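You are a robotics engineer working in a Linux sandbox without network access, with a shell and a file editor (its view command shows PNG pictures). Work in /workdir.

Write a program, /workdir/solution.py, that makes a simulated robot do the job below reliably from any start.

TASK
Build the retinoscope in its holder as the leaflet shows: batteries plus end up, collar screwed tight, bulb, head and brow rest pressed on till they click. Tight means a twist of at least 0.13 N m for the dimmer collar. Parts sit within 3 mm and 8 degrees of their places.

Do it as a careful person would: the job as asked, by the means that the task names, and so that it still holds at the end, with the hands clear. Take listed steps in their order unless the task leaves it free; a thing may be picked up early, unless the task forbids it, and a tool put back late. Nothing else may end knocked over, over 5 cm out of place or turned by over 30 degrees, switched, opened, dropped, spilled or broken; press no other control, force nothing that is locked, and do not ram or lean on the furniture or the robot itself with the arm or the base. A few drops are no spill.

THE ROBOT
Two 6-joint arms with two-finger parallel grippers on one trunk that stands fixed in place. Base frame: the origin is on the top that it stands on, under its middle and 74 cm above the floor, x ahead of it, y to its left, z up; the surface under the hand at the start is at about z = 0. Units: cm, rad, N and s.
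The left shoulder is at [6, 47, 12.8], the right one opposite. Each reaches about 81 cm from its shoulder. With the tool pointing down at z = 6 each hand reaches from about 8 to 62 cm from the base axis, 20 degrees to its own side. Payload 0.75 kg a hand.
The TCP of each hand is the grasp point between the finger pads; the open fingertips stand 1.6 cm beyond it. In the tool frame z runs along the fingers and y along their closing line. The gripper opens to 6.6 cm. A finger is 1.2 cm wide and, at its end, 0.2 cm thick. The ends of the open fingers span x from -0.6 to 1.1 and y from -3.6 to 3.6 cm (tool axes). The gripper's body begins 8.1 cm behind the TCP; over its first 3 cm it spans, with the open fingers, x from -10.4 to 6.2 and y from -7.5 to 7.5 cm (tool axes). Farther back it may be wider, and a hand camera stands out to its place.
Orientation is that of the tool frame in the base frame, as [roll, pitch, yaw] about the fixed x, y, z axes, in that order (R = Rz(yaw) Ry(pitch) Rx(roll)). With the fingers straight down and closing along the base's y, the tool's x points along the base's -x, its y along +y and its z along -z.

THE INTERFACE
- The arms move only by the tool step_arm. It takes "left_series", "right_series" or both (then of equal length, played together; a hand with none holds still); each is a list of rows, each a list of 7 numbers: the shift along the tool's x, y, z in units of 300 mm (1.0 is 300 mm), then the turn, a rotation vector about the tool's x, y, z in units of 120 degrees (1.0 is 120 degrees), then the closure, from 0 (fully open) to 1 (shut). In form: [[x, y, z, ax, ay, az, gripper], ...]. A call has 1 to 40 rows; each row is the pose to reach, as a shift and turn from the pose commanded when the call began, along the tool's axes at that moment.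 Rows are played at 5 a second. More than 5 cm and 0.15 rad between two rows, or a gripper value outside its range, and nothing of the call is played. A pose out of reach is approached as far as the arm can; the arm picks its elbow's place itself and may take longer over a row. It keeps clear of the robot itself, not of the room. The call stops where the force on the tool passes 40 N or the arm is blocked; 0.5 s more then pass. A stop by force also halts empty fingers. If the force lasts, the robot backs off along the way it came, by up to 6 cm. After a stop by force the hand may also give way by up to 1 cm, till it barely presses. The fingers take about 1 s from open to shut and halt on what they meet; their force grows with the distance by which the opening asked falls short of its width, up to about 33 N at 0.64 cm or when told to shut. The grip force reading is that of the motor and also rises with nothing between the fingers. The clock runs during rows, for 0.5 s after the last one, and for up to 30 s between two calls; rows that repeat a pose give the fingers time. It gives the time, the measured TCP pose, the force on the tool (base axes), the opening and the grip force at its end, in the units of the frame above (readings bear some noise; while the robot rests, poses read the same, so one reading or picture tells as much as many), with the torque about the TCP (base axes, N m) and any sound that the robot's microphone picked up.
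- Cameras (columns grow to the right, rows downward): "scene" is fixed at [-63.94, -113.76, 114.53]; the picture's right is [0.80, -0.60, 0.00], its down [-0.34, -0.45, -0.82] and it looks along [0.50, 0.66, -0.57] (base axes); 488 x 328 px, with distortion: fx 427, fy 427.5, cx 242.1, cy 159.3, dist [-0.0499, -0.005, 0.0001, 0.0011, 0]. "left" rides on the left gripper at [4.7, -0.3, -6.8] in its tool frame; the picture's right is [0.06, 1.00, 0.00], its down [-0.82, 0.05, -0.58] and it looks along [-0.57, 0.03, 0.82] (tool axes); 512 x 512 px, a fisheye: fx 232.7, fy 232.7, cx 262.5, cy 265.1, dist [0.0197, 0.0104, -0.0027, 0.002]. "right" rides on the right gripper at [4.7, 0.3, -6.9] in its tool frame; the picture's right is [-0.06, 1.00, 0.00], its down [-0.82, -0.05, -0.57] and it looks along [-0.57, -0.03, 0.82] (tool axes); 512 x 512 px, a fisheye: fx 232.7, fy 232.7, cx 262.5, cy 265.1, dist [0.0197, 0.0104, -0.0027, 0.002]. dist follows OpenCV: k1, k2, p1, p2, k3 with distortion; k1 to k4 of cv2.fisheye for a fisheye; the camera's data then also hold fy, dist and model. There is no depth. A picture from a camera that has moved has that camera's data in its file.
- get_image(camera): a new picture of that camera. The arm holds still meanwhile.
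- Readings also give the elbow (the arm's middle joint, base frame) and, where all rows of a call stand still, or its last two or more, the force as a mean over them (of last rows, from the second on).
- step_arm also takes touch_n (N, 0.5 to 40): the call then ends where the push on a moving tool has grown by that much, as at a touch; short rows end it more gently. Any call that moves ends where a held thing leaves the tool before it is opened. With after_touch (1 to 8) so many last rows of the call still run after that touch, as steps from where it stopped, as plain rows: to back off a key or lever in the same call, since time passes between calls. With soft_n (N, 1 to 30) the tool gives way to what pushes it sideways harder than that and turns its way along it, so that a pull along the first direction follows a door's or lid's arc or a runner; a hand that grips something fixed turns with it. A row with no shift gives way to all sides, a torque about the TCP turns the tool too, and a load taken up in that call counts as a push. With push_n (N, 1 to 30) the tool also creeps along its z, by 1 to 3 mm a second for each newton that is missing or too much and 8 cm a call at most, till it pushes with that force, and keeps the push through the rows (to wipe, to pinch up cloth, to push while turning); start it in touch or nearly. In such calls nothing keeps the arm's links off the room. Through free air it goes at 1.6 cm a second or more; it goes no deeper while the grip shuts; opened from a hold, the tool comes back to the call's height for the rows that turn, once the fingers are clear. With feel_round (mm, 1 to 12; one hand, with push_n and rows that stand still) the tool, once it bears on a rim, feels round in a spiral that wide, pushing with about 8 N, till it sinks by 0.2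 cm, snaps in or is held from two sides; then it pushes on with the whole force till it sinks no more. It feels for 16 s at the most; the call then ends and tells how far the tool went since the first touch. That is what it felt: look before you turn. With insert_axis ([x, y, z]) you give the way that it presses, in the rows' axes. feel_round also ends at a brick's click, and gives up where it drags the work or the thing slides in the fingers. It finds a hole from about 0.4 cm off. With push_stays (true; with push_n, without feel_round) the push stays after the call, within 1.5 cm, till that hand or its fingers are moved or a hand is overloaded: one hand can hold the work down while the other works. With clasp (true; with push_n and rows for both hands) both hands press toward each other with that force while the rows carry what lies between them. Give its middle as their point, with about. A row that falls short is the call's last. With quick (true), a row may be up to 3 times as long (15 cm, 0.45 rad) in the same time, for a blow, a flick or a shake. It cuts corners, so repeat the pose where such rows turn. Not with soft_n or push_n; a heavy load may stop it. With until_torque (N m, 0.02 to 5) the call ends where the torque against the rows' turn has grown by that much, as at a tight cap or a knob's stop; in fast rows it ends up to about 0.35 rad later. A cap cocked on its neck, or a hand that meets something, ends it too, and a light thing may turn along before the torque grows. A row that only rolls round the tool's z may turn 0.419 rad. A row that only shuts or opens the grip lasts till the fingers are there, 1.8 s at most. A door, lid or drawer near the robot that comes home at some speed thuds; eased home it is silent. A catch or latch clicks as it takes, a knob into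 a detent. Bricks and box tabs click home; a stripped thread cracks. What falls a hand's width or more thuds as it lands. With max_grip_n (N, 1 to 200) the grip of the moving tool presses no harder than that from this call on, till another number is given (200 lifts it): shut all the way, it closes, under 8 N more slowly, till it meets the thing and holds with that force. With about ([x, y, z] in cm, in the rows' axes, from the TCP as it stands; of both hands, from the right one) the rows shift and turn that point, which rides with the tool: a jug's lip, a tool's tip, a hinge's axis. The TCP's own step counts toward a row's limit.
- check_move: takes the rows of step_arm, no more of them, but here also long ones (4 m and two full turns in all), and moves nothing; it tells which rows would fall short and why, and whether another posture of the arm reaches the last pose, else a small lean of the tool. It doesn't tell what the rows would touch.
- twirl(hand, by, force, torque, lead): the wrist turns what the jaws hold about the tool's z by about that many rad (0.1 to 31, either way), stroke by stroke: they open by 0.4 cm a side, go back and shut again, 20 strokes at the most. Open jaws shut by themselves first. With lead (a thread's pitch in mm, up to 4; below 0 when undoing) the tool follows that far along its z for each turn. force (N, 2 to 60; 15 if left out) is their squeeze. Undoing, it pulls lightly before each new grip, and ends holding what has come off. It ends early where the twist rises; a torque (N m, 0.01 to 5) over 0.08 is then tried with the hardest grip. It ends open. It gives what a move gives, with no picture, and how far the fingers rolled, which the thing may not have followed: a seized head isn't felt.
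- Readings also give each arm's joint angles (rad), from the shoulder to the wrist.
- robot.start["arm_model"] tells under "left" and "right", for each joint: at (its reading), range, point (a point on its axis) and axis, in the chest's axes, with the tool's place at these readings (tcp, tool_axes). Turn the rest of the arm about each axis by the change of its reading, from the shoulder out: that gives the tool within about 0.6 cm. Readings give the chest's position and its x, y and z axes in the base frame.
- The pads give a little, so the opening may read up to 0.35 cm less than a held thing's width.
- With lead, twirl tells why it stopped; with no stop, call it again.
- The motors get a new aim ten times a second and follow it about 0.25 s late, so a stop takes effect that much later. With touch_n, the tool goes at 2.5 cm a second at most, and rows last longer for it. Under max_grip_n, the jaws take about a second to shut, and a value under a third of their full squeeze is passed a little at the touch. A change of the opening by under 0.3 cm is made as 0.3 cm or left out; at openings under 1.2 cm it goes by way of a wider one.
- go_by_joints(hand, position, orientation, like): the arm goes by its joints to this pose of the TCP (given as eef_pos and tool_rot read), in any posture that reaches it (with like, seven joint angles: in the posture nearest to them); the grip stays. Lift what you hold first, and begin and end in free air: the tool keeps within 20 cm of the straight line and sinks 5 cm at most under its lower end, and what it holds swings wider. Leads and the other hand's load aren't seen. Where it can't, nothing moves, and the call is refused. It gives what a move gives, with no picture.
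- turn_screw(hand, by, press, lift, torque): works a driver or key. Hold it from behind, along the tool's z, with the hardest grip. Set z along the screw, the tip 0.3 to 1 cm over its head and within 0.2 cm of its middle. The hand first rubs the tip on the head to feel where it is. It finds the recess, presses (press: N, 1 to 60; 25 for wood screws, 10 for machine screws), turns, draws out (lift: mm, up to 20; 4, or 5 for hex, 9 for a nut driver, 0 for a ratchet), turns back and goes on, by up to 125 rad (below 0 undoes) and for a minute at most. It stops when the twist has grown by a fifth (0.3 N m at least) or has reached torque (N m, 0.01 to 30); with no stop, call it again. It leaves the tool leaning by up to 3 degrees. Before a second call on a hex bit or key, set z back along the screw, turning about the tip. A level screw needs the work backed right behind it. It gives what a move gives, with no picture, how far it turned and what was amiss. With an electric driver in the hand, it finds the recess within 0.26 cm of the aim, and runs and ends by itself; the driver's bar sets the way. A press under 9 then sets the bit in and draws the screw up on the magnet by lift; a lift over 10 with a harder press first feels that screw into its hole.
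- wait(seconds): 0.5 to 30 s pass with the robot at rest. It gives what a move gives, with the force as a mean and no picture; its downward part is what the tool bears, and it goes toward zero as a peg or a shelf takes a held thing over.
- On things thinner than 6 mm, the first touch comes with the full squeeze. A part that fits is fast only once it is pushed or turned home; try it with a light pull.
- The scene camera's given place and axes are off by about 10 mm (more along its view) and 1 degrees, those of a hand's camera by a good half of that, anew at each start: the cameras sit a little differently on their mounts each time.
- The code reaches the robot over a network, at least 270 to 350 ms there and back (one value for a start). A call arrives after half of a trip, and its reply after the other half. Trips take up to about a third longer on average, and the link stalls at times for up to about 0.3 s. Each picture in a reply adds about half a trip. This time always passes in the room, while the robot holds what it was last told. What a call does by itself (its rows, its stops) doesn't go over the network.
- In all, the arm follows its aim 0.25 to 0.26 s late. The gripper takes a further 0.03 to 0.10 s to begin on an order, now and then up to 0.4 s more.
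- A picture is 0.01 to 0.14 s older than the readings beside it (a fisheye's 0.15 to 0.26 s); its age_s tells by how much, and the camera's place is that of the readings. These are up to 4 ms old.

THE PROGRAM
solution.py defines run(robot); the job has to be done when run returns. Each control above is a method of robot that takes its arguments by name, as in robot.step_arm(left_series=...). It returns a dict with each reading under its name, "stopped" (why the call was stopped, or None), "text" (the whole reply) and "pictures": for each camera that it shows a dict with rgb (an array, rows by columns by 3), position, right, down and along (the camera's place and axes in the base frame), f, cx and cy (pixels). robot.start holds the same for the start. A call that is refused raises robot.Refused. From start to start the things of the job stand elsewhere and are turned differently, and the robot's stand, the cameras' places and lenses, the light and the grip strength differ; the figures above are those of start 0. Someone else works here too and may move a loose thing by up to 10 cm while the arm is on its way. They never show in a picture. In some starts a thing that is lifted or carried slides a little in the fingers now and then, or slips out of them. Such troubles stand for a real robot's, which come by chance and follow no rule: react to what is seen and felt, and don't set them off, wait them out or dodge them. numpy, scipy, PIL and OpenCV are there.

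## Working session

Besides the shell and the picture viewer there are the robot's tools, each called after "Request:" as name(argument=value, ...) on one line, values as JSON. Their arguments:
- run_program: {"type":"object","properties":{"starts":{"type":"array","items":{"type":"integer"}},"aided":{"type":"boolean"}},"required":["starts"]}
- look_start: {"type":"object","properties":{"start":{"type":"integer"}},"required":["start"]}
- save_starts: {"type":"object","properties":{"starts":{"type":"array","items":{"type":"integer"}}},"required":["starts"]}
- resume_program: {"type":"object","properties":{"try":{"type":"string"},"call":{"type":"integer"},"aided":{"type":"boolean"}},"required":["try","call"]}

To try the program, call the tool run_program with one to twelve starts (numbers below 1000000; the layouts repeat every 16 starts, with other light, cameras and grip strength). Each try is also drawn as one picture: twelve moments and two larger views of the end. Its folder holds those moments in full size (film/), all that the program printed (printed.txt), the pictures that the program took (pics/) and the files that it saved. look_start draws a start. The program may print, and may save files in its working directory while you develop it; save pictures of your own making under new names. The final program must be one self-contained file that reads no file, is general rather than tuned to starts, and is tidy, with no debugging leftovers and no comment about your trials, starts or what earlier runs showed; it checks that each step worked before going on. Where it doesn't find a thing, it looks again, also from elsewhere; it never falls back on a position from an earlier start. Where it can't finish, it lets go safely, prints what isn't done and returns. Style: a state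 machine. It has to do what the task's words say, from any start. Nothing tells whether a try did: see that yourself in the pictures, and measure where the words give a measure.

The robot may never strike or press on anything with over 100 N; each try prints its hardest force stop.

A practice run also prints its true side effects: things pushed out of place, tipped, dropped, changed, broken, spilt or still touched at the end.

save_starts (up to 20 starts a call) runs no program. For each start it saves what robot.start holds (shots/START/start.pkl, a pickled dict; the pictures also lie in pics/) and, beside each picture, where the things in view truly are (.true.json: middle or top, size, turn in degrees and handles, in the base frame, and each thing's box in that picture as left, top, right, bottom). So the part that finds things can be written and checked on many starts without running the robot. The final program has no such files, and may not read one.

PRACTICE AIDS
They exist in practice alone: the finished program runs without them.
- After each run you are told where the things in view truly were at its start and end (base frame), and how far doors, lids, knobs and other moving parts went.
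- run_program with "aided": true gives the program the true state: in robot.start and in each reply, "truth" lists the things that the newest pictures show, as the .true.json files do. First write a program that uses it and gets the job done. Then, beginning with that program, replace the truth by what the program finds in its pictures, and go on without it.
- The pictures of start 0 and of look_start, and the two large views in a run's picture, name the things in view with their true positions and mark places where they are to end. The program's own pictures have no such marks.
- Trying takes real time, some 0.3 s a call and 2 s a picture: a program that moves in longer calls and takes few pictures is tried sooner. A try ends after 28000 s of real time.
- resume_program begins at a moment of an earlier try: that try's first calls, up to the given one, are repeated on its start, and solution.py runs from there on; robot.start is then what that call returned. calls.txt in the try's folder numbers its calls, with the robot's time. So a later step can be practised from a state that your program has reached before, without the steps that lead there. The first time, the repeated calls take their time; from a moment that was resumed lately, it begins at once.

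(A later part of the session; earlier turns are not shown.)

```bash
cd /workdir; cat src/f_cell.py
```

```text
# ---------------------------------------------------------------- the workplace

PARKS = {'left': pose([26, 30, 24], tool_axes(-45)), 'right': pose([27, -36, 24], tool_axes(30))}
COARSE_FINGER = np.vstack([s.skin(1.2) for s in FINGERS[1]])
RAISE_ARM = np.array([0, -1, 0, 0, 0.6, 0])
SIGHTLINE = unit([-0.27, 0, 1])
OVERVIEWS = {'left': [(22, 8, -50, 15, 28), (18, 4, -115, 20, 30), (24, -4, -80, 25, 32)],
             'right': [(24, -8, 60, 15, 30), (14, -4, 100, 15, 31), (8, -18, 140, 5, 29), (14, -22, 20, 5, 29), (12, -22, -60, -5, 28)]}
CONSPICUOUS = ('sleeve', 'battery', 'head', 'collar', 'handle', 'bulb', 'brow rest')
DRIFT = np.diag(np.r_[[0] * 9, [0.0015] * 3, [0.04] * 3, [0] * 7] ** 2)


class Trouble(Exception):
    """A step did not work."""


def share_of(body, views):
    """The share of the body's edges that these views showed in place."""
    return support([g for view in views for g in view.edges if g.body is body])[1]


class Cell:
    """The two hands, the things that are known to be around, and moves that keep clear of them."""

    def __init__(self, robot):
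        self.robot = robot
        self.hands = [Hand(robot, 'left'), Hand(robot, 'right')]
        self.fixtures = [Body('mast', pose()), Body('backdrop', pose())]
        self.fixtures += [Body('pedestal', pose(hand.shoulder * [1, 1, 0])) for hand in self.hands]
        self.board = self.holder = None
        self.loose, self.stack = [], []
        self.unseen = 12.0      # the height up to which there may be things that are not known
        self.lead = 0.0         # how much speaks for the brow rest's round end being where it is believed
        self.rng = np.random.default_rng(0)

    @property
    def marks(self):
        return [b for b in (self.board, self.holder) if b]

    @property
    def scene(self):
        return self.fixtures + self.marks + self.loose + self.stack

    def without(self, part):
        return [b for b in self.scene if b is not part]

    def other(self, hand):
        return self.hands[hand is self.hands[0]]

    def rooms(self, hand, path, alone=False):
        """Along a path, how far the hand, its load and its arm stay from each kind of hindrance."""
        tools = np.array([hand.true(hand.chain(q)[2], q) for q in path])
        points = [finger_points([hand.width], COARSE_FINGER)[0], BULK_SKIN]
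        points += [carry(hand.hold, hand.load.corners[::3])] if hand.load else []
        arms, others = np.array([arm_points(hand, q) for q in path]), self.without(hand.load)
        far = self.other(hand)
        far = np.vstack([arm_points(far, far.q), carry(far.T, np.vstack([BULK_CORNERS, np.zeros(3)]))])
        near = np.concatenate([arms, spread(tools, np.vstack([BULK_CORNERS, np.zeros(3)]))], 1)
        apart = np.linalg.norm(near[:, :, None] - far, axis=-1).min((1, 2)) - 6 + 99 * alone
        points = spread(tools, np.vstack(points))
        return tools, np.array([room_for(points, others), room_for(arms[:, 3:], others, 7) - 3.5, apart,
                                3 * (own_room(tools, arms) - 3.3), points[..., 2].min(1) - self.unseen])

    def route(self, hand, q):
        """A path of joint angles to q that keeps clear of things: a lift at both ends, bent further where it has to be."""
        low, high = np.maximum(hand.limits[:, 0] + 0.1, [-9, -9, 0.5, -9, 0.3, -9]), hand.limits[:, 1] - 0.1

        def trial(vias):
            stops = [hand.q, *np.clip(np.reshape(vias, (-1, 6)), low, high), q]
            path = [p for a, b in zip(stops, stops[1:]) for p in hand.sweep(a, b)]
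            tools, rooms = self.rooms(hand, [hand.q] + path)
            ends = [rooms[:, [k]] - 0.3 + 0.25 * np.linalg.norm(tools[:, :3, 3] - tools[k, :3, 3], axis=1) for k in (0, -1)]
            lack = np.maximum(np.minimum(np.minimum(*ends), 2.5) - rooms, 0)
            safe = (rooms[:4] > np.minimum(rooms[:4, [0, -1]].min(1, keepdims=True) - 0.3, 1.0)).all()
            return (lack * (1 + lack)).sum() + 3 * (not safe), safe, path

        tries = []
        for lifts in sorted(itertools.product((0, 0.12, 0.3, 0.55), repeat=2), key=sum):
            vias = [end + lift * RAISE_ARM for end, lift in zip((hand.q, q), lifts)]
            lack, safe, path = trial([via for via, lift in zip(vias, lifts) if lift])
            if not lack:
                return path
            tries.append((lack, safe, path, np.array([vias[0], np.mean(vias, axis=0), vias[1]])))
        best = min(tries, key=lambda t: t[0])
        for _ in range(250):
            change = self.rng.normal(0, [0.2, 0.15, 0.2, 0.3, 0.25, 0.5], (3, 6)) * self.rng.choice([0.25, 0.6, 1.5])
            vias = best[3] + change * (self.rng.random((3, 1)) < 0.5) * (self.rng.random(6) < 0.6)
            best = min(best, (*trial(vias), vias), key=lambda t: t[0])
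            if best[0] < 0.3:
                break
        if not best[1]:
            raise Trouble(f'no free way for the {hand.name} hand')
        return best[2]

    def travel(self, hand, T):
        far = self.other(hand)
        if gap(far.T, PARKS[far.name])[0] > 3 and gap(T, PARKS[hand.name])[0] > 3:
            self.travel(far, PARKS[far.name])
        hand.shunned.append(T)
        if hand.follow(self.route(hand, hand.joints(T)))['stopped'] or gap(hand.T, T)[0] > 1.5:
            raise Trouble(f'the {hand.name} hand did not get to its place')
        hand.shunned.pop()

    def shoot(self, hand):
        view = hand.view(hand.picture())
        far = self.other(hand)
        view.blockers += [Body('palm', far.T, PALM + [LENS_BLOCK])] + [Body('palm', f.T, f.solids) for f in fingers_at(far.T, far.width)]
        return view

    def look(self, hand, bodies=(), beliefs=(), view=None):
        """Take a picture, and correct the arm's errors, its load's place and the beliefs about the bodies by it."""
        view, load = view or self.shoot(hand), [hand.load] * bool(hand.load)
        beliefs = list(beliefs) + [self.find_load(view) for _ in load]
        arm = Belief(hand.doubt + DRIFT).link([view] + view.blockers[:2] + load, hand.T[:3, 3], view.basis)
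        slid = loose([self.board], (0.04, 0.04, 1e-3), (0.01, 0.01, 0.2))
        view.edges = fit([view], load + list(bodies) + self.marks, self.scene, [arm, slid] + beliefs)
        held = hand.load.T if load else None
        hand.flaws, hand.doubt = hand.flaws + arm.moved, arm.doubt
        hand.update()
        if load:
            hand.hold = inv(hand.T) @ held
            hand.update()
        return view

    def find_load(self, view):
        """Put the held part where the view shows it, should it have slid or turned between the pads."""
        hand, scene = view.hand, self.scene
        part, R, pads = hand.load, hand.T[:3, :3], carry(hand.T, [0.33, 0, 0.8])
        before, between = part.T, carry(hand.T, block((0, 0.33, 0.66), (0,), (-0.5, 0.3, 0.9, 1.4)))
        swings = 2 if part.kind == 'handle' else 1

        def pinched(shift, tilt):
            spread = np.diag(np.r_[shift, 0.03, shift, np.radians([0.4, tilt, 0.5])] ** 2)
            return Belief(spread).link([part], pads, np.kron(np.eye(2), R))

        def settled(T):
            """How likely the pose next to T is: the farther the part would have slid, the more it has to show."""
            part.T = T
            found, share = support(fit([view], [part], scene, [pinched(0.15, 3)]))
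            slide = np.linalg.norm(carry(part.T @ inv(before), pads) - pads) + gap(before, part.T)[1] / 20 / swings
            return np.log1p(found * share) - 0.6 * slide, share, part.T

        odds, share, _ = settled(before)
        tries = []
        if share < 0.42:
            along, down = part.axis * np.sign(-part.axis[2]), unit(R[2, 1] * R[:, 1] - EZ)
            slides = [d * way for way in (along, down) for d in (0.3, 0.6, 0.9, 1.3, 1.7)] + [0 * EZ, -0.35 * along, -0.7 * along]
            for slide, pivot in itertools.product(slides, 8 * np.arange(-2 * swings, 2 * swings + 1)):
                part.T = turned(shifted(before, slide), about(R[:, 1], pivot), pads)
                if part.distance(between).min() < 0:
                    tries.append((promise(view, part, scene, 5), part.T))
        tries = [settled(T) for _, T in sorted(tries, key=lambda t: -t[0])[:4]]
        part.T = max([(odds + 0.2, share, before)] + tries, key=lambda t: t[0])[2]
        return pinched(0.12, 2.5)

    def gaze(self, hand, point, heading, lean, distance):
        """The tool's pose from which the camera sees the point, clear of the fingers."""
        R = tool_axes(heading, lean)
        return pose(point - R @ (distance * SIGHTLINE + hand.mount[:3, 3]), R)

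    def free(self, hand, T, room=2.2):
        return np.isfinite(hand.strain(T)) and self.rooms(hand, [hand.joints(T)], alone=True)[1].min() > room

    def survey(self, stray):
        """Look over the table with each empty hand, from places that stray so far from the usual ones."""
        self.unseen, views = 12.0, []
        for hand in [hand for hand in self.hands if not hand.load]:
            for overview in OVERVIEWS[hand.name]:
                x, y, heading, lean, distance = overview + self.rng.normal(size=5) * stray * [5, 6, 20, 6, 0]
                places = (self.gaze(hand, np.array([x, y, 0]), heading, lean, distance + more) for more in range(0, 16, 3))
                T = next((T for T in places if self.free(hand, T)), None)
                if T is not None:
                    self.travel(hand, T)
                    hand.grip(OPEN)
                    views.append(self.shoot(hand))
            if hand.mount is hand.nominal:
                hand.grip(3.0)
                hand.mount = find_mount([view for view in views if view.hand is hand] + [self.shoot(hand)], hand.nominal)
                hand.grip(OPEN)
        if not (self.holder and self.find_marks(views, afresh=False) or self.find_marks(views, afresh=True)):
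            raise Trouble('the board and the holder are not both seen')
        self.fixtures[1], self.unseen = find_leaflet(views), 6.0
        return views

    def find_marks(self, views, afresh):
        """Fit the board, the holder and the arms' errors to the views; tells whether both things show."""
        arms = [Belief(hand.doubt + DRIFT) for hand in self.hands]
        for view in views:
            view.T, view.blockers[:2] = view.tool @ view.hand.mount, fingers_at(view.tool, view.width)
            arms[self.hands.index(view.hand)].link([view] + view.blockers[:2], view.tool[:3, 3], view.basis)

        def level(mark):
            return loose([mark], (1.5, 1.5, 1e-3), (0.01, 0.01, 8))

        def together(reaches):
            return support(fit(views, marks, self.fixtures + marks, arms + [level(b) for b in marks], reaches))[0]

        if afresh:
            evidence = [Evidence(view, self.fixtures) for view in views]
            marks = [Body(kind, next(Search(kind, evidence, []).rough()), SHAPES[kind][:count])
                     for kind, count in (('board', 1), ('holder', 2))]
            together((32, 24, 16, 10, 6, 4))
            boards = [Body('board', marks[0].T @ pose(R=about(EZ, yaw))) for yaw in range(0, 360, 90)]
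            marks[0] = max(boards, key=lambda b: np.prod(support(fit(views, [b], self.fixtures + [b], [level(b)], (5, 3)))))
            holders = []
            for yaw in (0, 90):
                marks[1] = Body('holder', marks[1].T @ pose(R=about(EZ, yaw)))
                holders.append((together((16, 10, 6, 4, 3)), marks[1]))
            marks[1] = max(holders, key=lambda h: h[0])[1]
        else:
            marks = [Body(mark.kind, mark.T) for mark in self.marks]
        together((16, 10, 6, 4))
        shakes = [loose([view] + view.blockers[:2], 0.04, 0.1, view.tool[:3, 3]) for view in views]
        groups = fit(views, marks, self.fixtures + marks, arms + shakes + [level(b) for b in marks], (5, 3, 2))
        self.shares = [support([g for g in groups if g.body is mark])[1] for mark in marks]
        if min(self.shares) < (0.2 if afresh else 0.3):
            return False
        if afresh and label_side(marks[1], views) < 0:
            marks[1].T = marks[1].T @ pose(R=about(EZ, 180))
        for hand, arm in zip(self.hands, arms):
            hand.flaws, hand.doubt = hand.flaws + arm.moved, arm.doubt
            hand.update()
        for part in self.stack:
            part.T = marks[1].T @ inv(self.holder.T) @ part.T
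        self.board, self.holder = marks
        return True

    def find_parts(self, views, kinds):
        """Find these loose parts; a doubtful one waits till the plain ones no longer confuse the search."""
        self.loose, kinds = [], sorted(kinds, key=CONSPICUOUS.index)
        evidence = [Evidence(view, self.scene) for view in views]
        for least in (0.33, 0.22, 0.12):
            for kind in list(kinds):
                part = Search(kind, evidence, self.scene).best()
                if part.share > least and part.fill > 0.05:
                    kinds.remove(kind)
                    self.loose.append(part)
                    for e in evidence:
                        e.add(part)

    def viewpoints(self, part):
        """A hand and two of its poses that show the part well from different sides."""
        options, points, others = [], carry(part.T, part.corners[::5]), self.without(part)
        for hand in self.hands:
            places = []
            for heading in range(0, 360, 24):
                for lean in (25, 10, -5):
                    for distance in (17, 21, 26):
                        T = self.gaze(hand, part.centre, heading, lean, distance + 0.3 * part.radius)
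                        if self.free(hand, T):
                            way = points + np.linspace(0.05, 0.6, 12)[:, None, None] * (carry(T, hand.mount[:3, 3]) - points)
                            hidden = (room_for(np.swapaxes(way, 0, 1), others, 0.5) < 0).mean()
                            places.append((hand.strain(T) + 4 * hidden + (25 - lean) / 30 + (distance - 17) / 8, heading, T))
                            break
            parked = gap(hand.T, PARKS[hand.name])[0] < 3
            for (cost, heading, A), (more, other, B) in itertools.combinations(places, 2):
                apart = min(abs(wrap(heading - other)), 130)
                options.append((cost + more + 0.3 * parked + 4 * (1 - apart / 130) ** 2, hand, [A, B]))
        if not options:
            raise Trouble(f'the {part.kind} cannot be looked at')
        _, hand, places = min(options, key=lambda option: option[0])
        return hand, sorted(places, key=lambda T: abs(hand.joints(T) - hand.q).max())

    def look_round(self, part):
        """Two close views of the part's place."""
        hand, places = self.viewpoints(part)
        views = []
        for T in places:
            self.travel(hand, T)
            hand.grip(OPEN)
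            views.append(self.look(hand))
        return views

    def inspect(self, part):
        """Find the part anew from close by; it may have been moved."""
        views, others = self.look_round(part), self.without(part)
        found = Search(part.kind, [Evidence(view, others) for view in views], others).best(part.T)
        if found.share < 0.19 or found.fill < (0.1 if found.share < 0.3 else 0.02):
            return None
        before, part.T, part.share, part.fill = part.T, found.T, found.share, found.fill
        if part.kind == 'brow rest':
            T = Drawing(part, views, others).find_tab()
            part.T = T if T[:3, 0] @ before[:3, 0] > 0 else T @ END_FOR_END
            distance, twist = gap(part.T, before)
            self.lead *= distance < 1.5 and twist < 30
            self.weigh_ends(part, views)
        return views

    def weigh_ends(self, part, views):
        """Add what the views tell about which end of the brow rest is the round one, and believe the sum."""
        self.last_lead = Drawing(part, views, self.without(part)).lead()
        self.lead += np.clip(self.last_lead, -100, 100)
        if self.lead < 0:
            part.T, self.lead = part.T @ END_FOR_END, -self.lead

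    def refit(self, part, view):
        """Correct a resting part's pose by one more view; tells the share of its edges that show."""
        tries, before = [], part.T
        for reaches in ((3, 2), (8, 4, 2)):
            part.T = before
            groups = fit([view], [part], self.scene, [loose([part], (0.25, 0.25, 0.02), (0.5, 0.5, 4))], reaches)
            tries.append((support(groups)[1], part.T))
        share, part.T = max(tries, key=lambda t: t[0])
        return share

    def missing(self, views, parts):
        """Those of the parts that the views should show well and do not."""
        gone = []
        for part in parts:
            twin = Body(part.kind, part.T)
            groups = fit(views, [twin], self.without(part) + [twin], [loose([twin], 0.25, 3)], (6, 3))
            found, share = support(groups)
            part.seen = (found, share)
            if share < 0.12 and sum(g.weights.sum() for g in groups) > 30:
                gone.append(part)
        return gone
```

```bash
cd /workdir; cat src/ca_find.py
```

```text
# ---------------------------------------------------------------- finding things

# How a thing can rest, as turns about its x and y.
RESTS = {'board': [(0, 0)], 'holder': [(0, 0)], 'handle': [(0, 0), (0, 90), (180, 0)],
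         'battery': [(0, 0), (90, 0), (180, 0)], 'sleeve': [(0, 0), (90, 0)],
         'collar': [(0, 0), (120, 0), (180, 0)], 'bulb': [(0, 0), (90, 0)],
         'head': [(0, 0), (92, 0), (-90, 0), (0, 90), (0, -90), (180, 0)], 'brow rest': [(0, 0), (90, 0), (-90, 0), (180, 0)]}
FOLDS = {'handle': 6, 'head': 1, 'brow rest': 1, 'board': 1, 'holder': 1}
TELLING = np.float32([0.65 if name in METALS else 1 for name in COLOURS])[:, None]
UPENDED = pose([0, 0, 3], about(EX, 180))      # the sleeve is alike at both ends
END_FOR_END = pose(R=about(EZ, 180))
GRID = 0.5
SPOTS = np.mgrid[-5:50:GRID, -38:38:GRID].transpose(1, 2, 0)


def spread(poses, points):
    return points @ np.swapaxes(poses[..., :3, :3], -1, -2) + poses[..., None, :3, 3]


def attitudes(kind):
    return [about(EX, rx) @ about(EY, ry) for rx, ry in RESTS[kind]]


def twins(kind, T, steps=24, keyed=True):
    """The poses in which the part looks as it does at T; unless keyed, the handle counts as round."""
    count = FOLDS.get(kind, steps) if keyed or kind != 'handle' else steps
    poses = [T @ pose(R=about(EZ, 360 * k / count)) for k in range(count)]
    return np.array(poses + [P @ UPENDED for P in poses if kind == 'sleeve'])


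def marks_of(scene):
    return [b for b in scene if b.kind in ('board', 'holder')]


def floor_at(points, marks):
    """The height of the table, the board or the holder's plate under the points."""
    floor = np.zeros(points.shape[:-1])
    for mark in marks:
        size = mark.solids[0].corners.max(0)
        over = (abs(carry(inv(mark.T), points)[..., :2]) < size[:2]).all(-1)
        floor = np.where(over, np.maximum(floor, size[2]), floor)
    return floor


def clearance(kind, poses, marks):
    """How far a thing at these poses is above what lies under it."""
    corners = spread(poses, Body(kind).corners[::2])
    return (corners[..., 2] - floor_at(corners, marks)).min(-1)


def laid_flat(kind, T, marks):
    """The pose next to T in which the thing rests flat on what is under it, if there is one."""
    ups = [P[2] for R in attitudes(kind) for P in twins(kind, pose(R=R), 72)[:, :3, :3]]
    up = T[:3, :3] @ max(ups, key=lambda u: u @ T[2, :3])
    level = turned(T, swing(up, EZ), Body(kind, T).centre)
    height = clearance(kind, level, marks)
    return shifted(level, -height * EZ) if angle(up, EZ) < 9 and abs(height) < 0.4 else None


class Evidence:
    """At half size: what a view shows beyond the known scene, and which paints would explain it."""

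    def __init__(self, view, scene):
        self.view, self.size = view, len(view.rgb) // 2
        pixels = 2.0 * np.mgrid[:self.size, :self.size].T + 0.5
        tone = tones(view.sample(view.rgb, pixels)).reshape(-1, 3)
        self.matches = np.array([match(tone, span, (0.15, 0.025, 0.03)) for span in SPANS])
        self.rays = view.rays(pixels).reshape(-1, 3)
        palm = Body('palm', view.tool, PALM[:1])
        self.depth, self.paint, _ = view.cast(self.rays, scene + view.blockers + [palm])
        hand = ((self.paint == PAINT['hand']) | ~view.inside(pixels, 10).ravel()).astype(np.uint8)
        self.depth[cv2.dilate(hand.reshape(self.size, -1), np.ones((7, 7), np.uint8)).ravel() > 0] = 0
        self.depth[self.paint == PAINT['room']] = 0
        self.matches[PAINT['table']] *= self.evenness(tone[:, 0])
        self.weigh()

    def evenness(self, light):
        """How well each pixel's brightness agrees with that of the table around it; metal mirrors the table, but darker."""
        def blurred(values):
            return cv2.GaussianBlur(values.reshape(self.size, -1), (0, 0), 12).ravel()

        bare, even = self.matches[PAINT['table']] * (self.paint == PAINT['table']) * (self.depth > 0), 1.0
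        for slack in (0.1, 0.25):
            level = blurred(bare * even * light) / (blurred(bare * even) + 1e-9)
            even = np.exp(-0.5 * (np.maximum(abs(light - level) - slack, 0) / 0.12) ** 2)
        return even

    def add(self, body):
        depth, paint, owner = self.view.cast(self.rays, [body])
        front = (owner == 0) & (depth < self.depth + 0.3)
        self.depth[front], self.paint[front] = depth[front], paint[front]
        self.weigh()

    def weigh(self):
        every = np.arange(len(self.paint))
        steps = (0, 1, -1, self.size, -self.size)
        explained = [self.matches[np.roll(self.paint, k), every] for k in steps]
        self.gains = TELLING * self.matches - np.max(explained + [0.65 * self.matches[PAINT['table']]], axis=0)

    def lookup(self, points):
        """The pixel that shows each point, and whether nothing known hides it."""
        u, v = np.moveaxis(np.clip(self.view.project(points) / 2 + 0.25, 0, self.size - 1).astype(int), -1, 0)
        pixel = v * self.size + u
        return pixel, np.linalg.norm(points - self.view.centre, axis=-1) < self.depth[pixel] + 0.5


class Search:
    """Looks for one kind of thing in the evidence of several views."""

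    def __init__(self, kind, evidence, scene):
        self.kind, self.evidence, self.scene = kind, evidence, scene
        self.marks = marks_of(scene)
        self.body, self.flat = Body(kind, pose()), kind in ('board', 'holder')
        self.rng = np.random.default_rng(1)
        triangles = np.concatenate([s.triangles for s in self.body.solids])
        normals = np.concatenate([s.normals[s.faces] for s in self.body.solids])
        paints = np.concatenate([s.paints[s.faces] for s in self.body.solids])
        areas = np.linalg.norm(cross(triangles[:, 1] - triangles[:, 0], triangles[:, 2] - triangles[:, 0]), axis=1) / 2
        picks = self.rng.permutation(np.searchsorted(np.cumsum(areas), (np.arange(900) + 0.5) / 900 * areas.sum()))
        points = (self.rng.dirichlet(np.ones(3), 900)[:, :, None] * triangles[picks]).sum(1)
        outer = self.body.distance(points + 0.002 * normals[picks]) > 0
        self.points, self.normals, self.paints = points[outer], normals[picks][outer], paints[picks][outer]
        self.area = areas.sum() * outer.mean()

    def scores(self, poses, count=900):
        """The gain in explained pixels for each pose, and how many pixels it would cover."""
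        points, normals, paints = self.points[:count], self.normals[:count], self.paints[:count]
        world, turned_normals = spread(poses, points), normals @ np.swapaxes(poses[:, :3, :3], 1, 2)
        total = np.zeros((2, len(poses)))
        for e in self.evidence:
            to = e.view.centre - world
            facing = np.einsum('...i,...i', to, turned_normals)
            row, column = np.nonzero(facing > 0)
            pixel, seen = e.lookup(world[row, column])
            size = seen * facing[row, column] / np.maximum(np.linalg.norm(to[row, column], axis=-1), 12) ** 3
            total += [np.bincount(row, w, len(poses)) for w in (size * e.gains[paints[column], pixel], size)]
        return total * self.area / len(points) * self.evidence[0].view.f[0] ** 2

    def votes(self):
        """For each spot of the table, how much the air above it looks like this thing."""
        size = np.ptp(self.body.corners, axis=0)
        heights = [1.0] if self.flat else np.arange(0.4 * size.min(), min(size.max(), 6) + 0.8, 0.8)
        points = np.array([np.dstack([SPOTS, np.full(SPOTS.shape[:2], z)]) for z in heights])
        total, count = 0.0, 0.7
        for e in self.evidence:
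            pixel, seen = e.lookup(points)
            total, count = total + seen * e.gains[np.unique(self.paints)].max(0)[pixel], count + seen
        blur = 0.25 * np.median(size) / GRID
        return np.max([cv2.GaussianBlur(level, (0, 0), blur) for level in total / count], axis=0)

    def settle(self, rotations, middles):
        """Poses with these rotations and middles, kept from sinking into the floor or floating far above it."""
        poses = np.tile(np.eye(4), (len(rotations), 1, 1))
        poses[:, :3, :3], poses[:, :3, 3] = rotations, middles - rotations @ self.body.middle
        height = clearance(self.kind, poses, [] if self.flat else self.marks)
        poses[:, 2, 3] += (0 if self.flat else np.clip(height, -0.1, 0.5)) - height
        return poses

    def climb(self, poses, rounds, count, tilt=0.1):
        """Move each pose to a better one nearby, by random steps that get smaller."""
        for scale in np.geomspace(1, 0.2, rounds):
            noise = scale * self.rng.normal(size=(len(poses), 12, 6))
            noise[:, 0] = 0
            noise[:, 1:] *= self.rng.random((len(poses), 11, 6)) < 0.6
            turns = Rotation.from_rotvec((noise[..., 3:] * [tilt * (not self.flat), tilt * (not self.flat), 0.2]).reshape(-1, 3)).as_matrix()
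            middles = spread(poses, self.body.middle[None]) + noise[..., :3] * (0.25 + 0.08 * self.body.radius)
            tries = self.settle(turns @ np.repeat(poses[:, :3, :3], 12, 0), middles.reshape(-1, 3))
            gains = self.scores(tries, count)[0].reshape(-1, 12)
            poses = tries[12 * np.arange(len(poses)) + gains.argmax(1)]
        return poses

    def distinct(self, poses, limit, count):
        """The best poses, without near copies."""
        chosen = []
        for T in poses[np.argsort(-self.scores(poses, count)[0])]:
            if all(not self.alike(T, other) for other in chosen):
                chosen.append(T)
                if len(chosen) == limit:
                    break
        return np.array(chosen)

    def alike(self, A, B):
        columns = [0, 2] if FOLDS.get(self.kind) == 1 else [2]
        return (np.linalg.norm(carry(A, self.body.middle) - carry(B, self.body.middle)) < 0.3 * self.body.radius
                and (A[:3, columns] * B[:3, columns]).sum(0).min() > 0.94)

    def rough(self, near=None):
        """For a few places, best first, the pose that the colours speak for most; the first place is one close to near."""
        votes = self.votes()
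        away = 0 if near is None else np.linalg.norm(SPOTS - near[:2], axis=-1)
        for radius in (3, 14, 14, 14, 14):
            merits = np.where(away < radius, votes, -1)
            odds = np.exp((merits - merits.max()) / 0.1).ravel()
            spots = SPOTS.reshape(-1, 2)[self.rng.choice(len(odds), 1200, p=odds / odds.sum())]
            rests = np.array(attitudes(self.kind))[self.rng.integers(len(RESTS[self.kind]), size=len(spots))]
            yaws = Rotation.from_rotvec(self.rng.uniform(0, 2 * np.pi, (len(spots), 1)) * EZ).as_matrix()
            poses = self.settle(yaws @ rests, np.c_[spots, np.full(len(spots), -9.0)])
            poses = self.climb(self.distinct(poses, 20, 70), 5, 120)
            T = self.distinct(self.climb(self.distinct(poses, 6, 300), 6, 350), 1, 900)[0]
            yield T
            votes[np.linalg.norm(SPOTS - carry(T, self.body.middle)[:2], axis=-1) < min(self.body.radius, 3)] = -1

    def rivals(self, T):
        """Poses at the place of T in each way of resting, and those that differ from them in details only."""
        middle, poses = carry(T, self.body.middle), [T]
        for R in attitudes(self.kind):
            yaws = range(0, 360, 20) if abs(R[2, 2]) < 0.9 or self.kind in FOLDS else [0]
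            tries = self.settle(np.array([about(EZ, yaw) @ R for yaw in yaws]), middle * [1, 1, -1])
            poses += list(self.climb(self.distinct(tries, 2, 200), 5, 200, tilt=0.03))
        gains = self.scores(np.array(poses))[0]
        poses = self.distinct(np.array(poses)[gains >= gains.max() - 0.45 * abs(gains.max())], 7, 900)
        flips = {'head': [about(EZ, 180)], 'brow rest': [about(EZ, 180)], 'handle': [about(EY, 180)], 'bulb': [about(EY, 180)]}
        poses = list(poses) + [turned(poses[0], poses[0][:3, :3] @ R @ poses[0][:3, :3].T, carry(poses[0], self.body.middle))
                               for R in flips.get(self.kind, [])]
        return self.distinct(np.array(poses), 9, 900)

    def sharpen(self, T):
        """Fit the edges from T on; where the thing then lies flat, lay it exactly so."""
        body, views = Body(self.kind, T), [e.view for e in self.evidence]
        views = sorted(views, key=lambda v: -Edges(v, body, self.scene + [body] + v.blockers).weights.sum())[:4]
        scene = self.scene + [body]
        groups = fit(views, [body], scene, [loose([body], 0.35, 7)], (6, 3, 2))
        level = laid_flat(self.kind, body.T, self.marks)
        if level is not None:
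            free, body.T = body.T, level
            flat = fit(views, [body], scene, [loose([body], (0.2, 0.2, 0.04), (0.1, 0.1, 5))], (4, 3, 2))
            found, body.T, level = support(flat)[0], free, body.T
            if found > 0.93 * support(groups)[0]:
                groups, body.T = flat, level
        gain, pixels = self.scores(body.T[None])[:, 0]
        body.found, body.share = support(groups)
        body.fill, body.merit = gain / (pixels + 50), body.found * body.share + gain / 100
        if self.kind == 'handle':
            body.merit += 0.15 * turn_foot(body, views, scene)
        return body

    def jostled(self, body):
        """Fit again from poses close by, since a fit may stick on a highlight or a shadow."""
        for k in range(40):
            if body.share > 0.45 - 0.003 * k:
                break
            T = shifted(turned(body.T, turn(self.rng.normal(0, 0.09, 3)), body.centre), self.rng.normal(0, 0.3, 3))
            body = max(body, self.sharpen(T), key=lambda b: b.merit)
        return body

    def best(self, expected=None):
        """The thing as the views show it best, anywhere or around the pose at which it is expected."""
        self.tried = [] if expected is None else [self.sharpen(expected)]
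        for place in self.rough(None if expected is None else carry(expected, self.body.middle)):
            self.tried += [self.sharpen(T) for T in self.rivals(place)]
            best = max(self.tried, key=lambda b: b.merit)
            if best.share > 0.36 and best.fill > 0.15 and best.found > 20:
                break
        return best if expected is None else self.jostled(best)


class Patch:
    """The pixels of a view around the brow rest, to be compared with a shaded drawing of it."""

    def __init__(self, view, part, scene):
        scale = view.f[0] / np.linalg.norm(part.centre - view.centre)
        grid = np.mgrid[-3.6 * scale:3.6 * scale:0.5, -3.6 * scale:3.6 * scale:0.5].T + view.project(part.centre)
        self.view, self.shape, self.rays = view, grid.shape[:2], view.rays(grid).reshape(-1, 3)
        self.depth, self.paint, _ = view.cast(self.rays, scene + view.blockers)
        around = Body('around', part.T, [Solid(softened(5.4, 2.9, 1.0, 1.0, -0.25, 2.65, 0.9), 'grey', spacing=9)])
        self.keep = (view.inside(grid) & (view.cast(self.rays, [around])[2] == 0).reshape(self.shape))[::2, ::2]
        self.seen = view.sample(view.rgb, grid)[::2, ::2][self.keep] + 5.0

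    def misses(self, part):
        """What is left of each pixel's colour, once the light on each surface is chosen to fit."""
        depth, paint, owner = self.view.cast(self.rays, [part])
        own = (owner == 0) & (depth < self.depth + 0.1)
        points = self.view.centre + self.rays * np.where(own, depth, np.minimum(self.depth, 99))[:, None]
        normals = unit(cross(*np.gradient(points.reshape(*self.shape, 3), axis=(0, 1)))).reshape(-1, 3)
        local = abs(carry(inv(part.T), points) - [0, 0, 1.2])
        shade = np.exp(-np.linalg.norm(np.maximum(local - [1.9, 0.4, 0.4], 0), axis=1))[:, None]
        albedo = own * np.where(paint == PAINT['steel'], 1.3, 1)
        terms = [albedo[:, None] * np.c_[own, normals, normals[:, 2:] ** [2, 3]]]
        ground = np.c_[shade ** [0, 1, 3], shade * unit(points - part.centre)[:, :2]]
        terms += [(~own & (self.paint == k))[:, None] * ground for k in np.unique(self.paint)]
        terms = cv2.GaussianBlur(np.float32(np.hstack(terms)).reshape(*self.shape, -1), (0, 0), 2.8)[::2, ::2][self.keep]
        weighted = terms * (150 / self.seen.mean(1, keepdims=True)) ** GAMMA
        light = np.linalg.solve(weighted.T @ terms + 0.01 * np.eye(terms.shape[1]), weighted.T @ (self.seen / 150) ** GAMMA)
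        return (150 * np.maximum(terms @ light, 0) ** (1 / GAMMA) - self.seen) / 20


class Drawing:
    """Compares poses of the brow rest, which have nearly one outline, by how like the views its drawing is."""

    def __init__(self, part, views, scene):
        self.part, self.marks = part, marks_of(scene)
        self.patches = [Patch(view, part, scene) for view in views]

    def misses(self, T):
        return np.vstack([patch.misses(Body(self.part.kind, T)) for patch in self.patches])

    def cost(self, T):
        sunk = max(-clearance(self.part.kind, T, self.marks) - 0.15, 0)
        return np.log1p((self.misses(T) ** 2).sum(1)).sum() + 1500 * sunk

    def polished(self, T):
        def moved(d):
            return shifted(turned(T, turn(d[3:]), carry(T, 1.2 * EZ)), d[:3])

        steps, miss = np.diag([0.04] * 3 + [0.03] * 3), self.misses(T)
        weight = (1 + (miss ** 2).sum(1, keepdims=True)) ** -0.5
        J = np.array([((self.misses(moved(d)) - miss) * weight).ravel() for d in steps])
        return moved(-1.5 * steps @ np.linalg.solve(J @ J.T + np.eye(6), J @ (miss * weight).ravel()))

    def find_tab(self):
        """The pose with the tab on the side where it is."""
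        poses = [self.part.T @ turned(pose(), about(EZ, z) @ about(EX, x), 1.2 * EZ) for z in (0, 180) for x in (0, 90, 180, 270)]
        for count in (8, 6, 4, 2):
            poses = sorted(map(self.polished, poses[:count]), key=self.cost)
        flat = laid_flat(self.part.kind, poses[0], self.marks)
        return poses[0] if flat is None else flat

    def lead(self):
        """How much more like the views the part is as it stands than end for end."""
        poses = [self.part.T, self.part.T @ END_FOR_END]
        for _ in range(3):
            poses = [self.polished(T) for T in poses]
        return self.cost(poses[1]) - self.cost(poses[0])


def turn_foot(handle, views, scene):
    """Turn the handle about its axis till the edges of its six-sided foot match the views; tells how clear that is."""
    foot, start, yaws = handle.solids[0], handle.T, np.arange(-30, 30, 2.0)
    ledge = (foot.points[:, 2] > 2.09) * np.where(np.hypot(*foot.points[:, :2].T) > 1.68, 1, -1)
    totals = np.zeros(len(yaws))
    for (k, yaw), view in itertools.product(enumerate(yaws), views):
        handle.T = start @ pose(R=about(EZ, yaw))
        front = (foot.normals @ carry(inv(handle.T), view.centre) > foot.offsets)[foot.sides].any(1)
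        points = carry(handle.T, foot.points)
        pixels = view.project(points)
        along = view.project(carry(handle.T, foot.points + foot.tangents * foot.lengths[:, None])) - pixels
        depth, _, owner = view.cast(view.rays(pixels), scene + view.blockers)
        seen = front & view.inside(pixels) & ((depth > np.linalg.norm(points - view.centre, axis=1) - 0.08) | (owner < 0))
        sides = view.sample(view.rgb, pixels + np.array([-0.9, 0.9])[:, None, None] * unit(along)[:, ::-1] * [1, -1])
        contrast = np.linalg.norm(sides[0] - sides[1], axis=1)
        totals[k] += (seen * (1 + ledge) * np.linalg.norm(along, axis=1)) @ (contrast / (contrast + 15) - 0.3)
    totals = (np.roll(totals, 1) + 2 * totals + np.roll(totals, -1)) / 4
    before, best, after = totals[np.arange(-1, 2) + totals.argmax() - len(yaws) * (totals.argmax() > 0)]
    handle.T = start @ pose(R=about(EZ, yaws[totals.argmax()] + (after - before) / (2 * best - before - after + 1e-9)))
    return best - np.median(totals)


def label_side(holder, views):
    """How much brighter the holder's plate is along its front, where the label belongs, than along its back."""
    strip = np.mgrid[-3:3:0.1, 3.7:4.8:0.1, 1.05:1.06].reshape(3, -1).T
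    total = 0.0
    for view in views:
        light = []
        for side in (-1, 1):
            points = carry(holder.T, strip * [1, side, 1])
            pixels = view.project(points)
            seen = view.inside(pixels) & (view.cast(view.rays(pixels), [holder] + view.blockers)[1] == PAINT['teal'])
            if seen.mean() > 0.6:
                grey = view.sample(view.rgb, pixels[seen][None])[0].min(-1)
                light.append(np.log(np.percentile(grey, 90) / np.percentile(grey, 20)))
        total += np.clip(light[0] - light[1], -0.5, 0.5) if len(light) == 2 else 0
    return total


def find_leaflet(views):
    """The leaflet's stand, from the outline along which the table's colour ends at its foot."""
    bare, count = 0.0, 0.5
    for evidence in (Evidence(view, []) for view in views):
        pixel, seen = evidence.lookup(np.dstack([SPOTS, 0 * SPOTS[..., 0]]))
        bare, count = bare + seen * (evidence.matches[PAINT['table']][pixel] - 0.5), count + seen
    band = np.mgrid[-2.75:3:0.5, -24.5:25:1.0].reshape(2, -1).T
    signs = np.where((band[:, 0] > 0) & (abs(band[:, 1]) < 21), -1, 1)
    places, best = np.mgrid[36:50:GRID, -14:14.1:1.0].reshape(2, -1).T, (-np.inf,)
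    for yaw in np.arange(-27, 28, 1.5):
        cells = np.round((places[:, None] + band @ about(EZ, yaw)[:2, :2].T - SPOTS[0, 0]) / GRID).astype(int)
        totals = np.pad(bare / count, ((0, 40), (0, 40)))[cells[..., 0], cells[..., 1]] @ signs
        best = max(best, (totals.max(), yaw, *places[totals.argmax()]))
    return Body('leaflet', pose([*best[2:], 0], about(EZ, best[1])))
```

```bash
cd /workdir; cat src/a_head.py src/b_shapes.py
```

```text
import itertools

import numpy as np
import cv2
from scipy.spatial import ConvexHull
from scipy.spatial.transform import Rotation

EX, EY, EZ = np.eye(3)


# ---------------------------------------------------------------- geometry

def unit(v):
    v = np.asarray(v, float)
    return v / (np.linalg.norm(v, axis=-1, keepdims=True) + 1e-12)


def cross(a, b):
    return a[..., [1, 2, 0]] * b[..., [2, 0, 1]] - a[..., [2, 0, 1]] * b[..., [1, 2, 0]]


def turn(vector):
    return cv2.Rodrigues(np.array(vector, float))[0]


def turn_vector(R):
    return Rotation.from_matrix(R).as_rotvec()


def about(axis, degrees):
    return turn(unit(axis) * np.radians(degrees))


def angle(a, b):
    return np.degrees(np.arccos(np.clip(unit(a) @ unit(b), -1, 1)))


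def heading_of(v):
    return np.degrees(np.arctan2(v[1], v[0]))


def wrap(degrees, period=360):
    return (degrees + period / 2) % period - period / 2


def swing(a, b):
    """The shortest rotation that takes direction a to direction b."""
    return about(cross(a, b) + 1e-9 * EX, angle(a, b))


def pose(p=(0, 0, 0), R=np.eye(3)):
    T = np.eye(4)
    T[:3, :3], T[:3, 3] = R, p
    return T


def inv(T):
    return pose(-T[:3, :3].T @ T[:3, 3], T[:3, :3].T)


def carry(T, points):
    return np.asarray(points) @ T[:3, :3].T + T[:3, 3]


def shifted(T, d):
    return pose(T[:3, 3] + d, T[:3, :3])


def turned(T, R, point):
    """T turned by R about a point."""
    return pose(point + R @ (T[:3, 3] - point), R @ T[:3, :3])


def gap(A, B):
    """Distance (cm) and angle (degrees) between two poses."""
    return (np.linalg.norm(A[:3, 3] - B[:3, 3]),
            np.degrees(np.linalg.norm(turn_vector(A[:3, :3].T @ B[:3, :3]))))


def blend(A, B, s):
    w = turn_vector(A[:3, :3].T @ B[:3, :3])
    return pose(A[:3, 3] + s * (B[:3, 3] - A[:3, 3]), A[:3, :3] @ turn(s * w))


def tool_axes(heading, lean=0.0):
    """Fingers down, the camera looking toward heading, the fingers leaning that way."""
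    return about(EZ, heading) @ about(EY, 180 - lean)


# ---------------------------------------------------------------- shapes

def circle(r, n=28):
    a = (np.arange(n) + 0.5) * 2 * np.pi / n
    return r * (1 + (np.pi / n) ** 2 / 3) * np.c_[np.cos(a), np.sin(a)]


def hexagon(flats):
    a = np.radians(30 + 60 * np.arange(6))
    return flats / np.sqrt(3) * np.c_[np.cos(a), np.sin(a)]


def oblong(w, d, r=0.0, r_left=None):
    """A rectangle with rounded corners; those at -x may have a radius of their own."""
    points = []
    for k, (sx, sy) in enumerate(((1, 1), (-1, 1), (-1, -1), (1, -1))):
        c = r if sx > 0 or r_left is None else r_left
        a = np.radians(90 * k + np.linspace(0, 90, 5 if c else 1))
        points.append(np.c_[sx * (w / 2 - c) + c * np.cos(a), sy * (d / 2 - c) + c * np.sin(a)])
    return np.vstack(points)


def layer(outline, z):
    return np.c_[outline, np.full(len(outline), float(z))]


def prism(outline, z0, z1):
    return np.vstack([layer(outline, z0), layer(outline, z1)])


def disc(r, z0, z1):
    return prism(circle(r, 28 if r > 0.7 else 16), z0, z1)


class Solid:
    """A convex piece of a thing, with the paint of its faces and points along its edges."""

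    def __init__(self, points, paint, top=None, spacing=0.3, exact=True):
        self.exact = exact
        hull = ConvexHull(points)
        self.corners, self.triangles = hull.points[hull.vertices], hull.points[hull.simplices]
        planes, face = np.unique(hull.equations.round(5), axis=0, return_inverse=True)
        self.normals, self.offsets, self.faces = planes[:, :3], -planes[:, 3], face
        self.paints = np.array([PAINT[paint(n) if callable(paint) else top if top and n[2] > 0.95 else paint]
                                for n in self.normals])
        self.middle = self.corners.mean(0)
        self.radius = np.linalg.norm(self.corners - self.middle, axis=1).max()
        edges = []
        for i, (corners, others) in enumerate(zip(hull.simplices, hull.neighbors)):
            for k, j in enumerate(others):
                if i < j and self.normals[face[i]] @ self.normals[face[j]] < 0.9999:
                    a, b = hull.points[np.delete(corners, k)]
                    length = np.linalg.norm(b - a)
                    n = max(1, round(length / spacing))
                    edges += [np.r_[a + (b - a) * (m + 0.5) / n, unit(b - a), length / n, face[i], face[j]]
                              for m in range(n) if length > 0.04]
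        edges = np.array(edges)
        self.points, self.tangents, self.lengths = edges[:, :3], edges[:, 3:6], edges[:, 6]
        self.sides = edges[:, 7:].astype(int)
        self.painted = self.paints[self.sides[:, 0]] != self.paints[self.sides[:, 1]]

    def outline(self, eye):
        """Which edge points can show as edges from eye."""
        front = (self.normals @ eye > self.offsets)[self.sides]
        return (front[:, 0] != front[:, 1]) | (front[:, 0] & self.painted)

    def cast(self, eye, rays):
        """The rays that hit, how far along, and the paint there."""
        to = self.middle - eye
        near = np.flatnonzero((rays @ to) ** 2 > to @ to - self.radius ** 2)
        rate = rays[near] @ self.normals.T
        t = (self.offsets - self.normals @ eye) / np.where(abs(rate) < 1e-9, 1e-9, rate)
        entry = np.where(rate <= -1e-9, t, -np.inf)
        face, t_in = entry.argmax(1), entry.max(1)
        hit = (t_in < np.where(rate > -1e-9, t, np.inf).min(1)) & (t_in > 0)
        return near[hit], t_in[hit], self.paints[face[hit]]

    def distance(self, points):
        """About how far the points lie outside."""
        return (points @ self.normals.T - self.offsets).max(-1)

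    def skin(self, spacing):
        """Points all over the surface."""
        n = int(3 * self.radius / spacing) + 2
        shares = np.array([(i, j, n - i - j) for i in range(n + 1) for j in range(n + 1 - i)]) / n
        points = np.vstack([self.corners, (shares @ self.triangles).reshape(-1, 3)])
        return np.vstack([self.corners, points[np.unique(np.round(points / spacing), axis=0, return_index=True)[1]]])


class Body:
    """A rigid thing: its solids and where it is believed to be."""

    def __init__(self, kind, T=None, solids=None):
        self.kind, self.T = kind, T
        self.solids = SHAPES[kind] if solids is None else solids
        self.corners = np.vstack([s.corners for s in self.solids])
        self.middle = (self.corners.min(0) + self.corners.max(0)) / 2
        self.radius = np.linalg.norm(self.corners - self.middle, axis=1).max()

    @property
    def centre(self):
        return carry(self.T, self.middle)

    @property
    def axis(self):
        return self.T[:3, 2]

    def distance(self, points, within=3.0):
        """How far the points lie outside, as far as that is less than within."""
        distance = np.full(len(points), float(within))
        near = np.flatnonzero(((points - self.centre) ** 2).sum(1) < (self.radius + within) ** 2)
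        local = carry(inv(self.T), points[near])
        for s in self.solids:
            close = ((local > s.corners.min(0) - within) & (local < s.corners.max(0) + within)).all(1)
            distance[near[close]] = np.minimum(distance[near[close]], s.distance(local[close]))
        return distance


METALS = ('chrome', 'knurl', 'even facet', 'odd facet')
# The span of each paint in log brightness, log red/green and log blue/green, against the table's colour.
COLOURS = {
    'room': [(-3.0, 1.0), (-2.0, 2.0), (-2.0, 2.0)],
    'table': [(-0.9, 0.3), (-0.025, 0.015), (-0.02, 0.015)],
    'wood': [(-0.7, 0.45), (0.10, 0.2), (-0.33, -0.16)],
    'rim': [(-1.5, -0.4), (0.05, 0.2), (-0.38, -0.1)],
    'teal': [(-1.1, -0.2), (-0.4, -0.14), (0.10, 0.22)],
    'slate': [(-1.8, -0.7), (-0.5, -0.25), (0.13, 0.25)],
    'hole': [(-3.0, -1.1), (-0.35, 0.1), (-0.1, 0.3)],
    **dict.fromkeys(METALS, [(-2.2, 0.7), (-0.02, 0.17), (-0.26, 0.08)]),
    'green': [(-2.0, -0.1), (-0.9, -0.25), (-0.65, -0.15)],
    'yellow': [(-1.2, 0.3), (0.18, 0.42), (-1.4, -0.55)],
    'white': [(-0.5, 0.7), (0.02, 0.09), (-0.04, 0.04)],
    'blue': [(-2.0, 0.0), (-0.7, -0.15), (0.35, 0.85)],
    'red': [(-1.4, 0.0), (0.42, 1.2), (-0.25, 0.05)],
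    'black': [(-2.7, -0.75), (-0.02, 0.09), (-0.08, 0.08)],
    'brass': [(-1.2, 0.35), (0.16, 0.42), (-1.1, -0.45)],
    'glass': [(-0.3, 0.4), (0.05, 0.15), (-0.25, -0.05)],
    'grey': [(-0.9, 0.25), (0.0, 0.04), (0.035, 0.09)],
    'steel': [(-0.9, 0.4), (0.01, 0.06), (-0.02, 0.05)],
    'hand': [(-3.0, -0.8), (-0.1, 0.15), (-0.15, 0.15)],
}
PAINT = {name: i for i, name in enumerate(COLOURS)}
SPANS = np.array(list(COLOURS.values()), np.float32)
DARK = SPANS[:, 0, 1] < -0.6


def on_face(points, y, z):
    """Points made along z, set on the face that looks along y."""
    return np.c_[points[:, 0], y + np.sign(y) * points[:, 2], z + points[:, 1]]


def at(points, x, y):
    return points + [x, y, 0]


def softened(w, d, r, r_left, z0, z1, bevel):
    return np.vstack([prism(oblong(w - 2 * inset, d - 2 * inset, r - inset, r_left - inset), z0 + rise, z1 - rise)
                      for inset, rise in bevel * np.array([(1, 0), (0.3, 0.3), (0, 1)])])


def faceted(normal):
    """Paints that differ from one mirroring face of a six-sided prism to the next."""
    return 'chrome' if abs(normal[2]) > 0.5 else METALS[2 + round(heading_of(normal) / 60) % 2]


def seat_ring(r, x, y):
    return [Solid(at(disc(r + 0.29, 0.8, 1.15), x, y), 'steel'), Solid(at(disc(r, 1.15, 1.155), x, y), 'wood')]


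SHAPES = {
    'holder': [Solid(prism(oblong(11.97, 10.97, 1.2), 0.05, 1.05), 'slate', 'teal', 0.5),
               Solid(disc(2.72, 1.05, 3.4), 'slate', 'teal'),
               Solid(prism(hexagon(3.27), 3.4, 3.405), 'hole')],
    'board': [Solid(prism(oblong(19, 19, 1.0), 0, 0.8), 'rim', 'wood', 0.6),
              *seat_ring(1.95, -6, 6), *seat_ring(1.4, 0, 0), *seat_ring(1.4, 6, 0),
              Solid(at(disc(0.8, 0.8, 1.6), -6, 0), 'steel'), Solid(at(disc(0.73, 0.8, 1.7), -6, -6), 'steel'),
              Solid(at(disc(0.55, 0.8, 2.8), 6, 6), 'steel'),
              Solid(at(prism(oblong(1.6, 1.0), 0.8, 1.4), 5.5, -6), 'steel')],
    'handle': [Solid(prism(hexagon(3.18), 0, 2.1), faceted, spacing=0.15), Solid(disc(1.6, 2.1, 9.8), 'knurl'),
               Solid(disc(1.55, 9.8, 10.8), 'chrome'), Solid(disc(1.38, 10.8, 10.805), 'hole')],
    'battery': [Solid(disc(1.3, 0.06, 3.4), 'green'), Solid(disc(1.29, 3.4, 4.8), 'yellow', 'white'),
                Solid(disc(1.25, 0, 0.06), 'white'), Solid(disc(0.3, 4.8, 5.0), 'white')],
    'collar': [Solid(disc(1.92, 0, 0.9), 'black'), Solid(disc(1.92, 0.9, 1.2), 'red'),
               Solid(np.vstack([disc(1.6, 1.2, 1.3), layer(circle(0.85), 1.45)]), 'chrome'),
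               Solid(disc(0.85, 1.45, 3.0), 'chrome'), Solid(disc(1.6, -0.005, 0), 'red', exact=False)],
    'bulb': [Solid(disc(0.33, 0, 1.0), 'brass'), Solid(disc(0.58, 1.0, 2.4), 'brass'),
             Solid(np.vstack([disc(0.35, 2.4, 2.9), layer(circle(0.17, 16), 3.2)]), 'glass')],
    'sleeve': [Solid(disc(1.4, 0, 3.0), 'blue'), Solid(disc(1.0, 3.0, 3.005), 'hole'), Solid(disc(1.0, -0.005, 0), 'hole')],
    'head': [Solid(disc(0.89, 0, 1.45), 'chrome'), Solid(disc(1.22, 1.45, 2.5), 'black'),
             Solid(prism(oblong(3.0, 2.36, 0.6), 2.5, 6.1), 'black'),
             Solid(prism(oblong(2.8, 2.18, 0.6), 6.1, 6.8), 'black'), Solid(prism(oblong(1.2, 0.6), 6.8, 6.805), 'hole'),
             Solid(on_face(disc(0.5, 0, 0.05), 1.2, 4.9), 'chrome'),
             Solid(on_face(disc(1.0, 0, 0.1), -1.2, 4.9), 'chrome')],
    'brow rest': [Solid(prism(oblong(1.1, 0.55), 0, 0.6), 'steel'),
                  Solid(softened(4.38, 1.41, 0.69, 0.36, 0.6, 1.8, 0.22), 'grey')],
}


def block(x, y, z):
    return np.array([[a, b, c] for a in x for b in y for c in z], float)


# In the tool frame; a finger's y counts from its pad.
FINGER_TIP = np.vstack([block((-0.17, 0.89), (0, 0.02), (1.6,)), block((-1.52, 1.82), (0.28, 1.97), (-3,))])
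FINGER_ROOT = np.vstack([FINGER_TIP[4:], block((-2.3, 2.4), (0.35, 2.8), (-4.8,)), block((-2.3, 2.4), (0.35, 3.0), (-8.1,))])
FINGERS = {side: [Solid(FINGER_TIP * [1, side, 1], 'hand', spacing=0.15), Solid(FINGER_ROOT * [1, side, 1], 'hand', exact=False)]
           for side in (1, -1)}
PALM = [Solid(block((-2.4, 2.4), (-7.5, 7.5), (-11.5, -8.1)), 'hand'),
        Solid(block((-3.2, 3.2), (-3.6, 3.6), (-23.0, -11.5)), 'hand'),
        Solid(np.vstack([block((-10.4, -6.5), (-2.3, 2.3), (-13.0, -10.3)), block((-8.2,), (-2.3, 2.3), (-8.6,)),
                         block((-3.0,), (-2.3, 2.3), (-14.5, -12.0))]), 'hand')]
LENS_BLOCK = Solid(block((2.4, 6.2), (-1.2, 1.2), (-9.5, -6.8)), 'hand')
SHAPES['mast'] = [Solid(disc(4.5, 0, 5.0), 'hand'),
                  Solid(np.vstack([layer(circle(3.5, 12), 5.0), layer(circle(3.5, 12), 11.0)]), 'hand'),
                  Solid(np.vstack([layer(circle(1.8, 12), 10.0), at(layer(circle(1.8, 12), 60.0), -18, 0)]), 'hand')]
SHAPES['pedestal'] = [Solid(disc(11.9, 0, 9.6), 'hand', spacing=9)]      # with the room that the robot keeps around it
SHAPES['leaflet'] = [Solid(np.vstack([block((-0.7, 20), (-24, 24), (0,)), block((8.5, 10.5), (-24, 24), (27,))]), 'room', spacing=9)]
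SHAPES['backdrop'] = [Solid(np.vstack([block((39.5, 70), (0,), (0,)), block((34.5, 70), (y,), (0,)), block((49, 70), (0,), (27,)),
                                       block((44, 70), (y,), (27,))]), 'room', spacing=9) for y in (-28, 28)]
```

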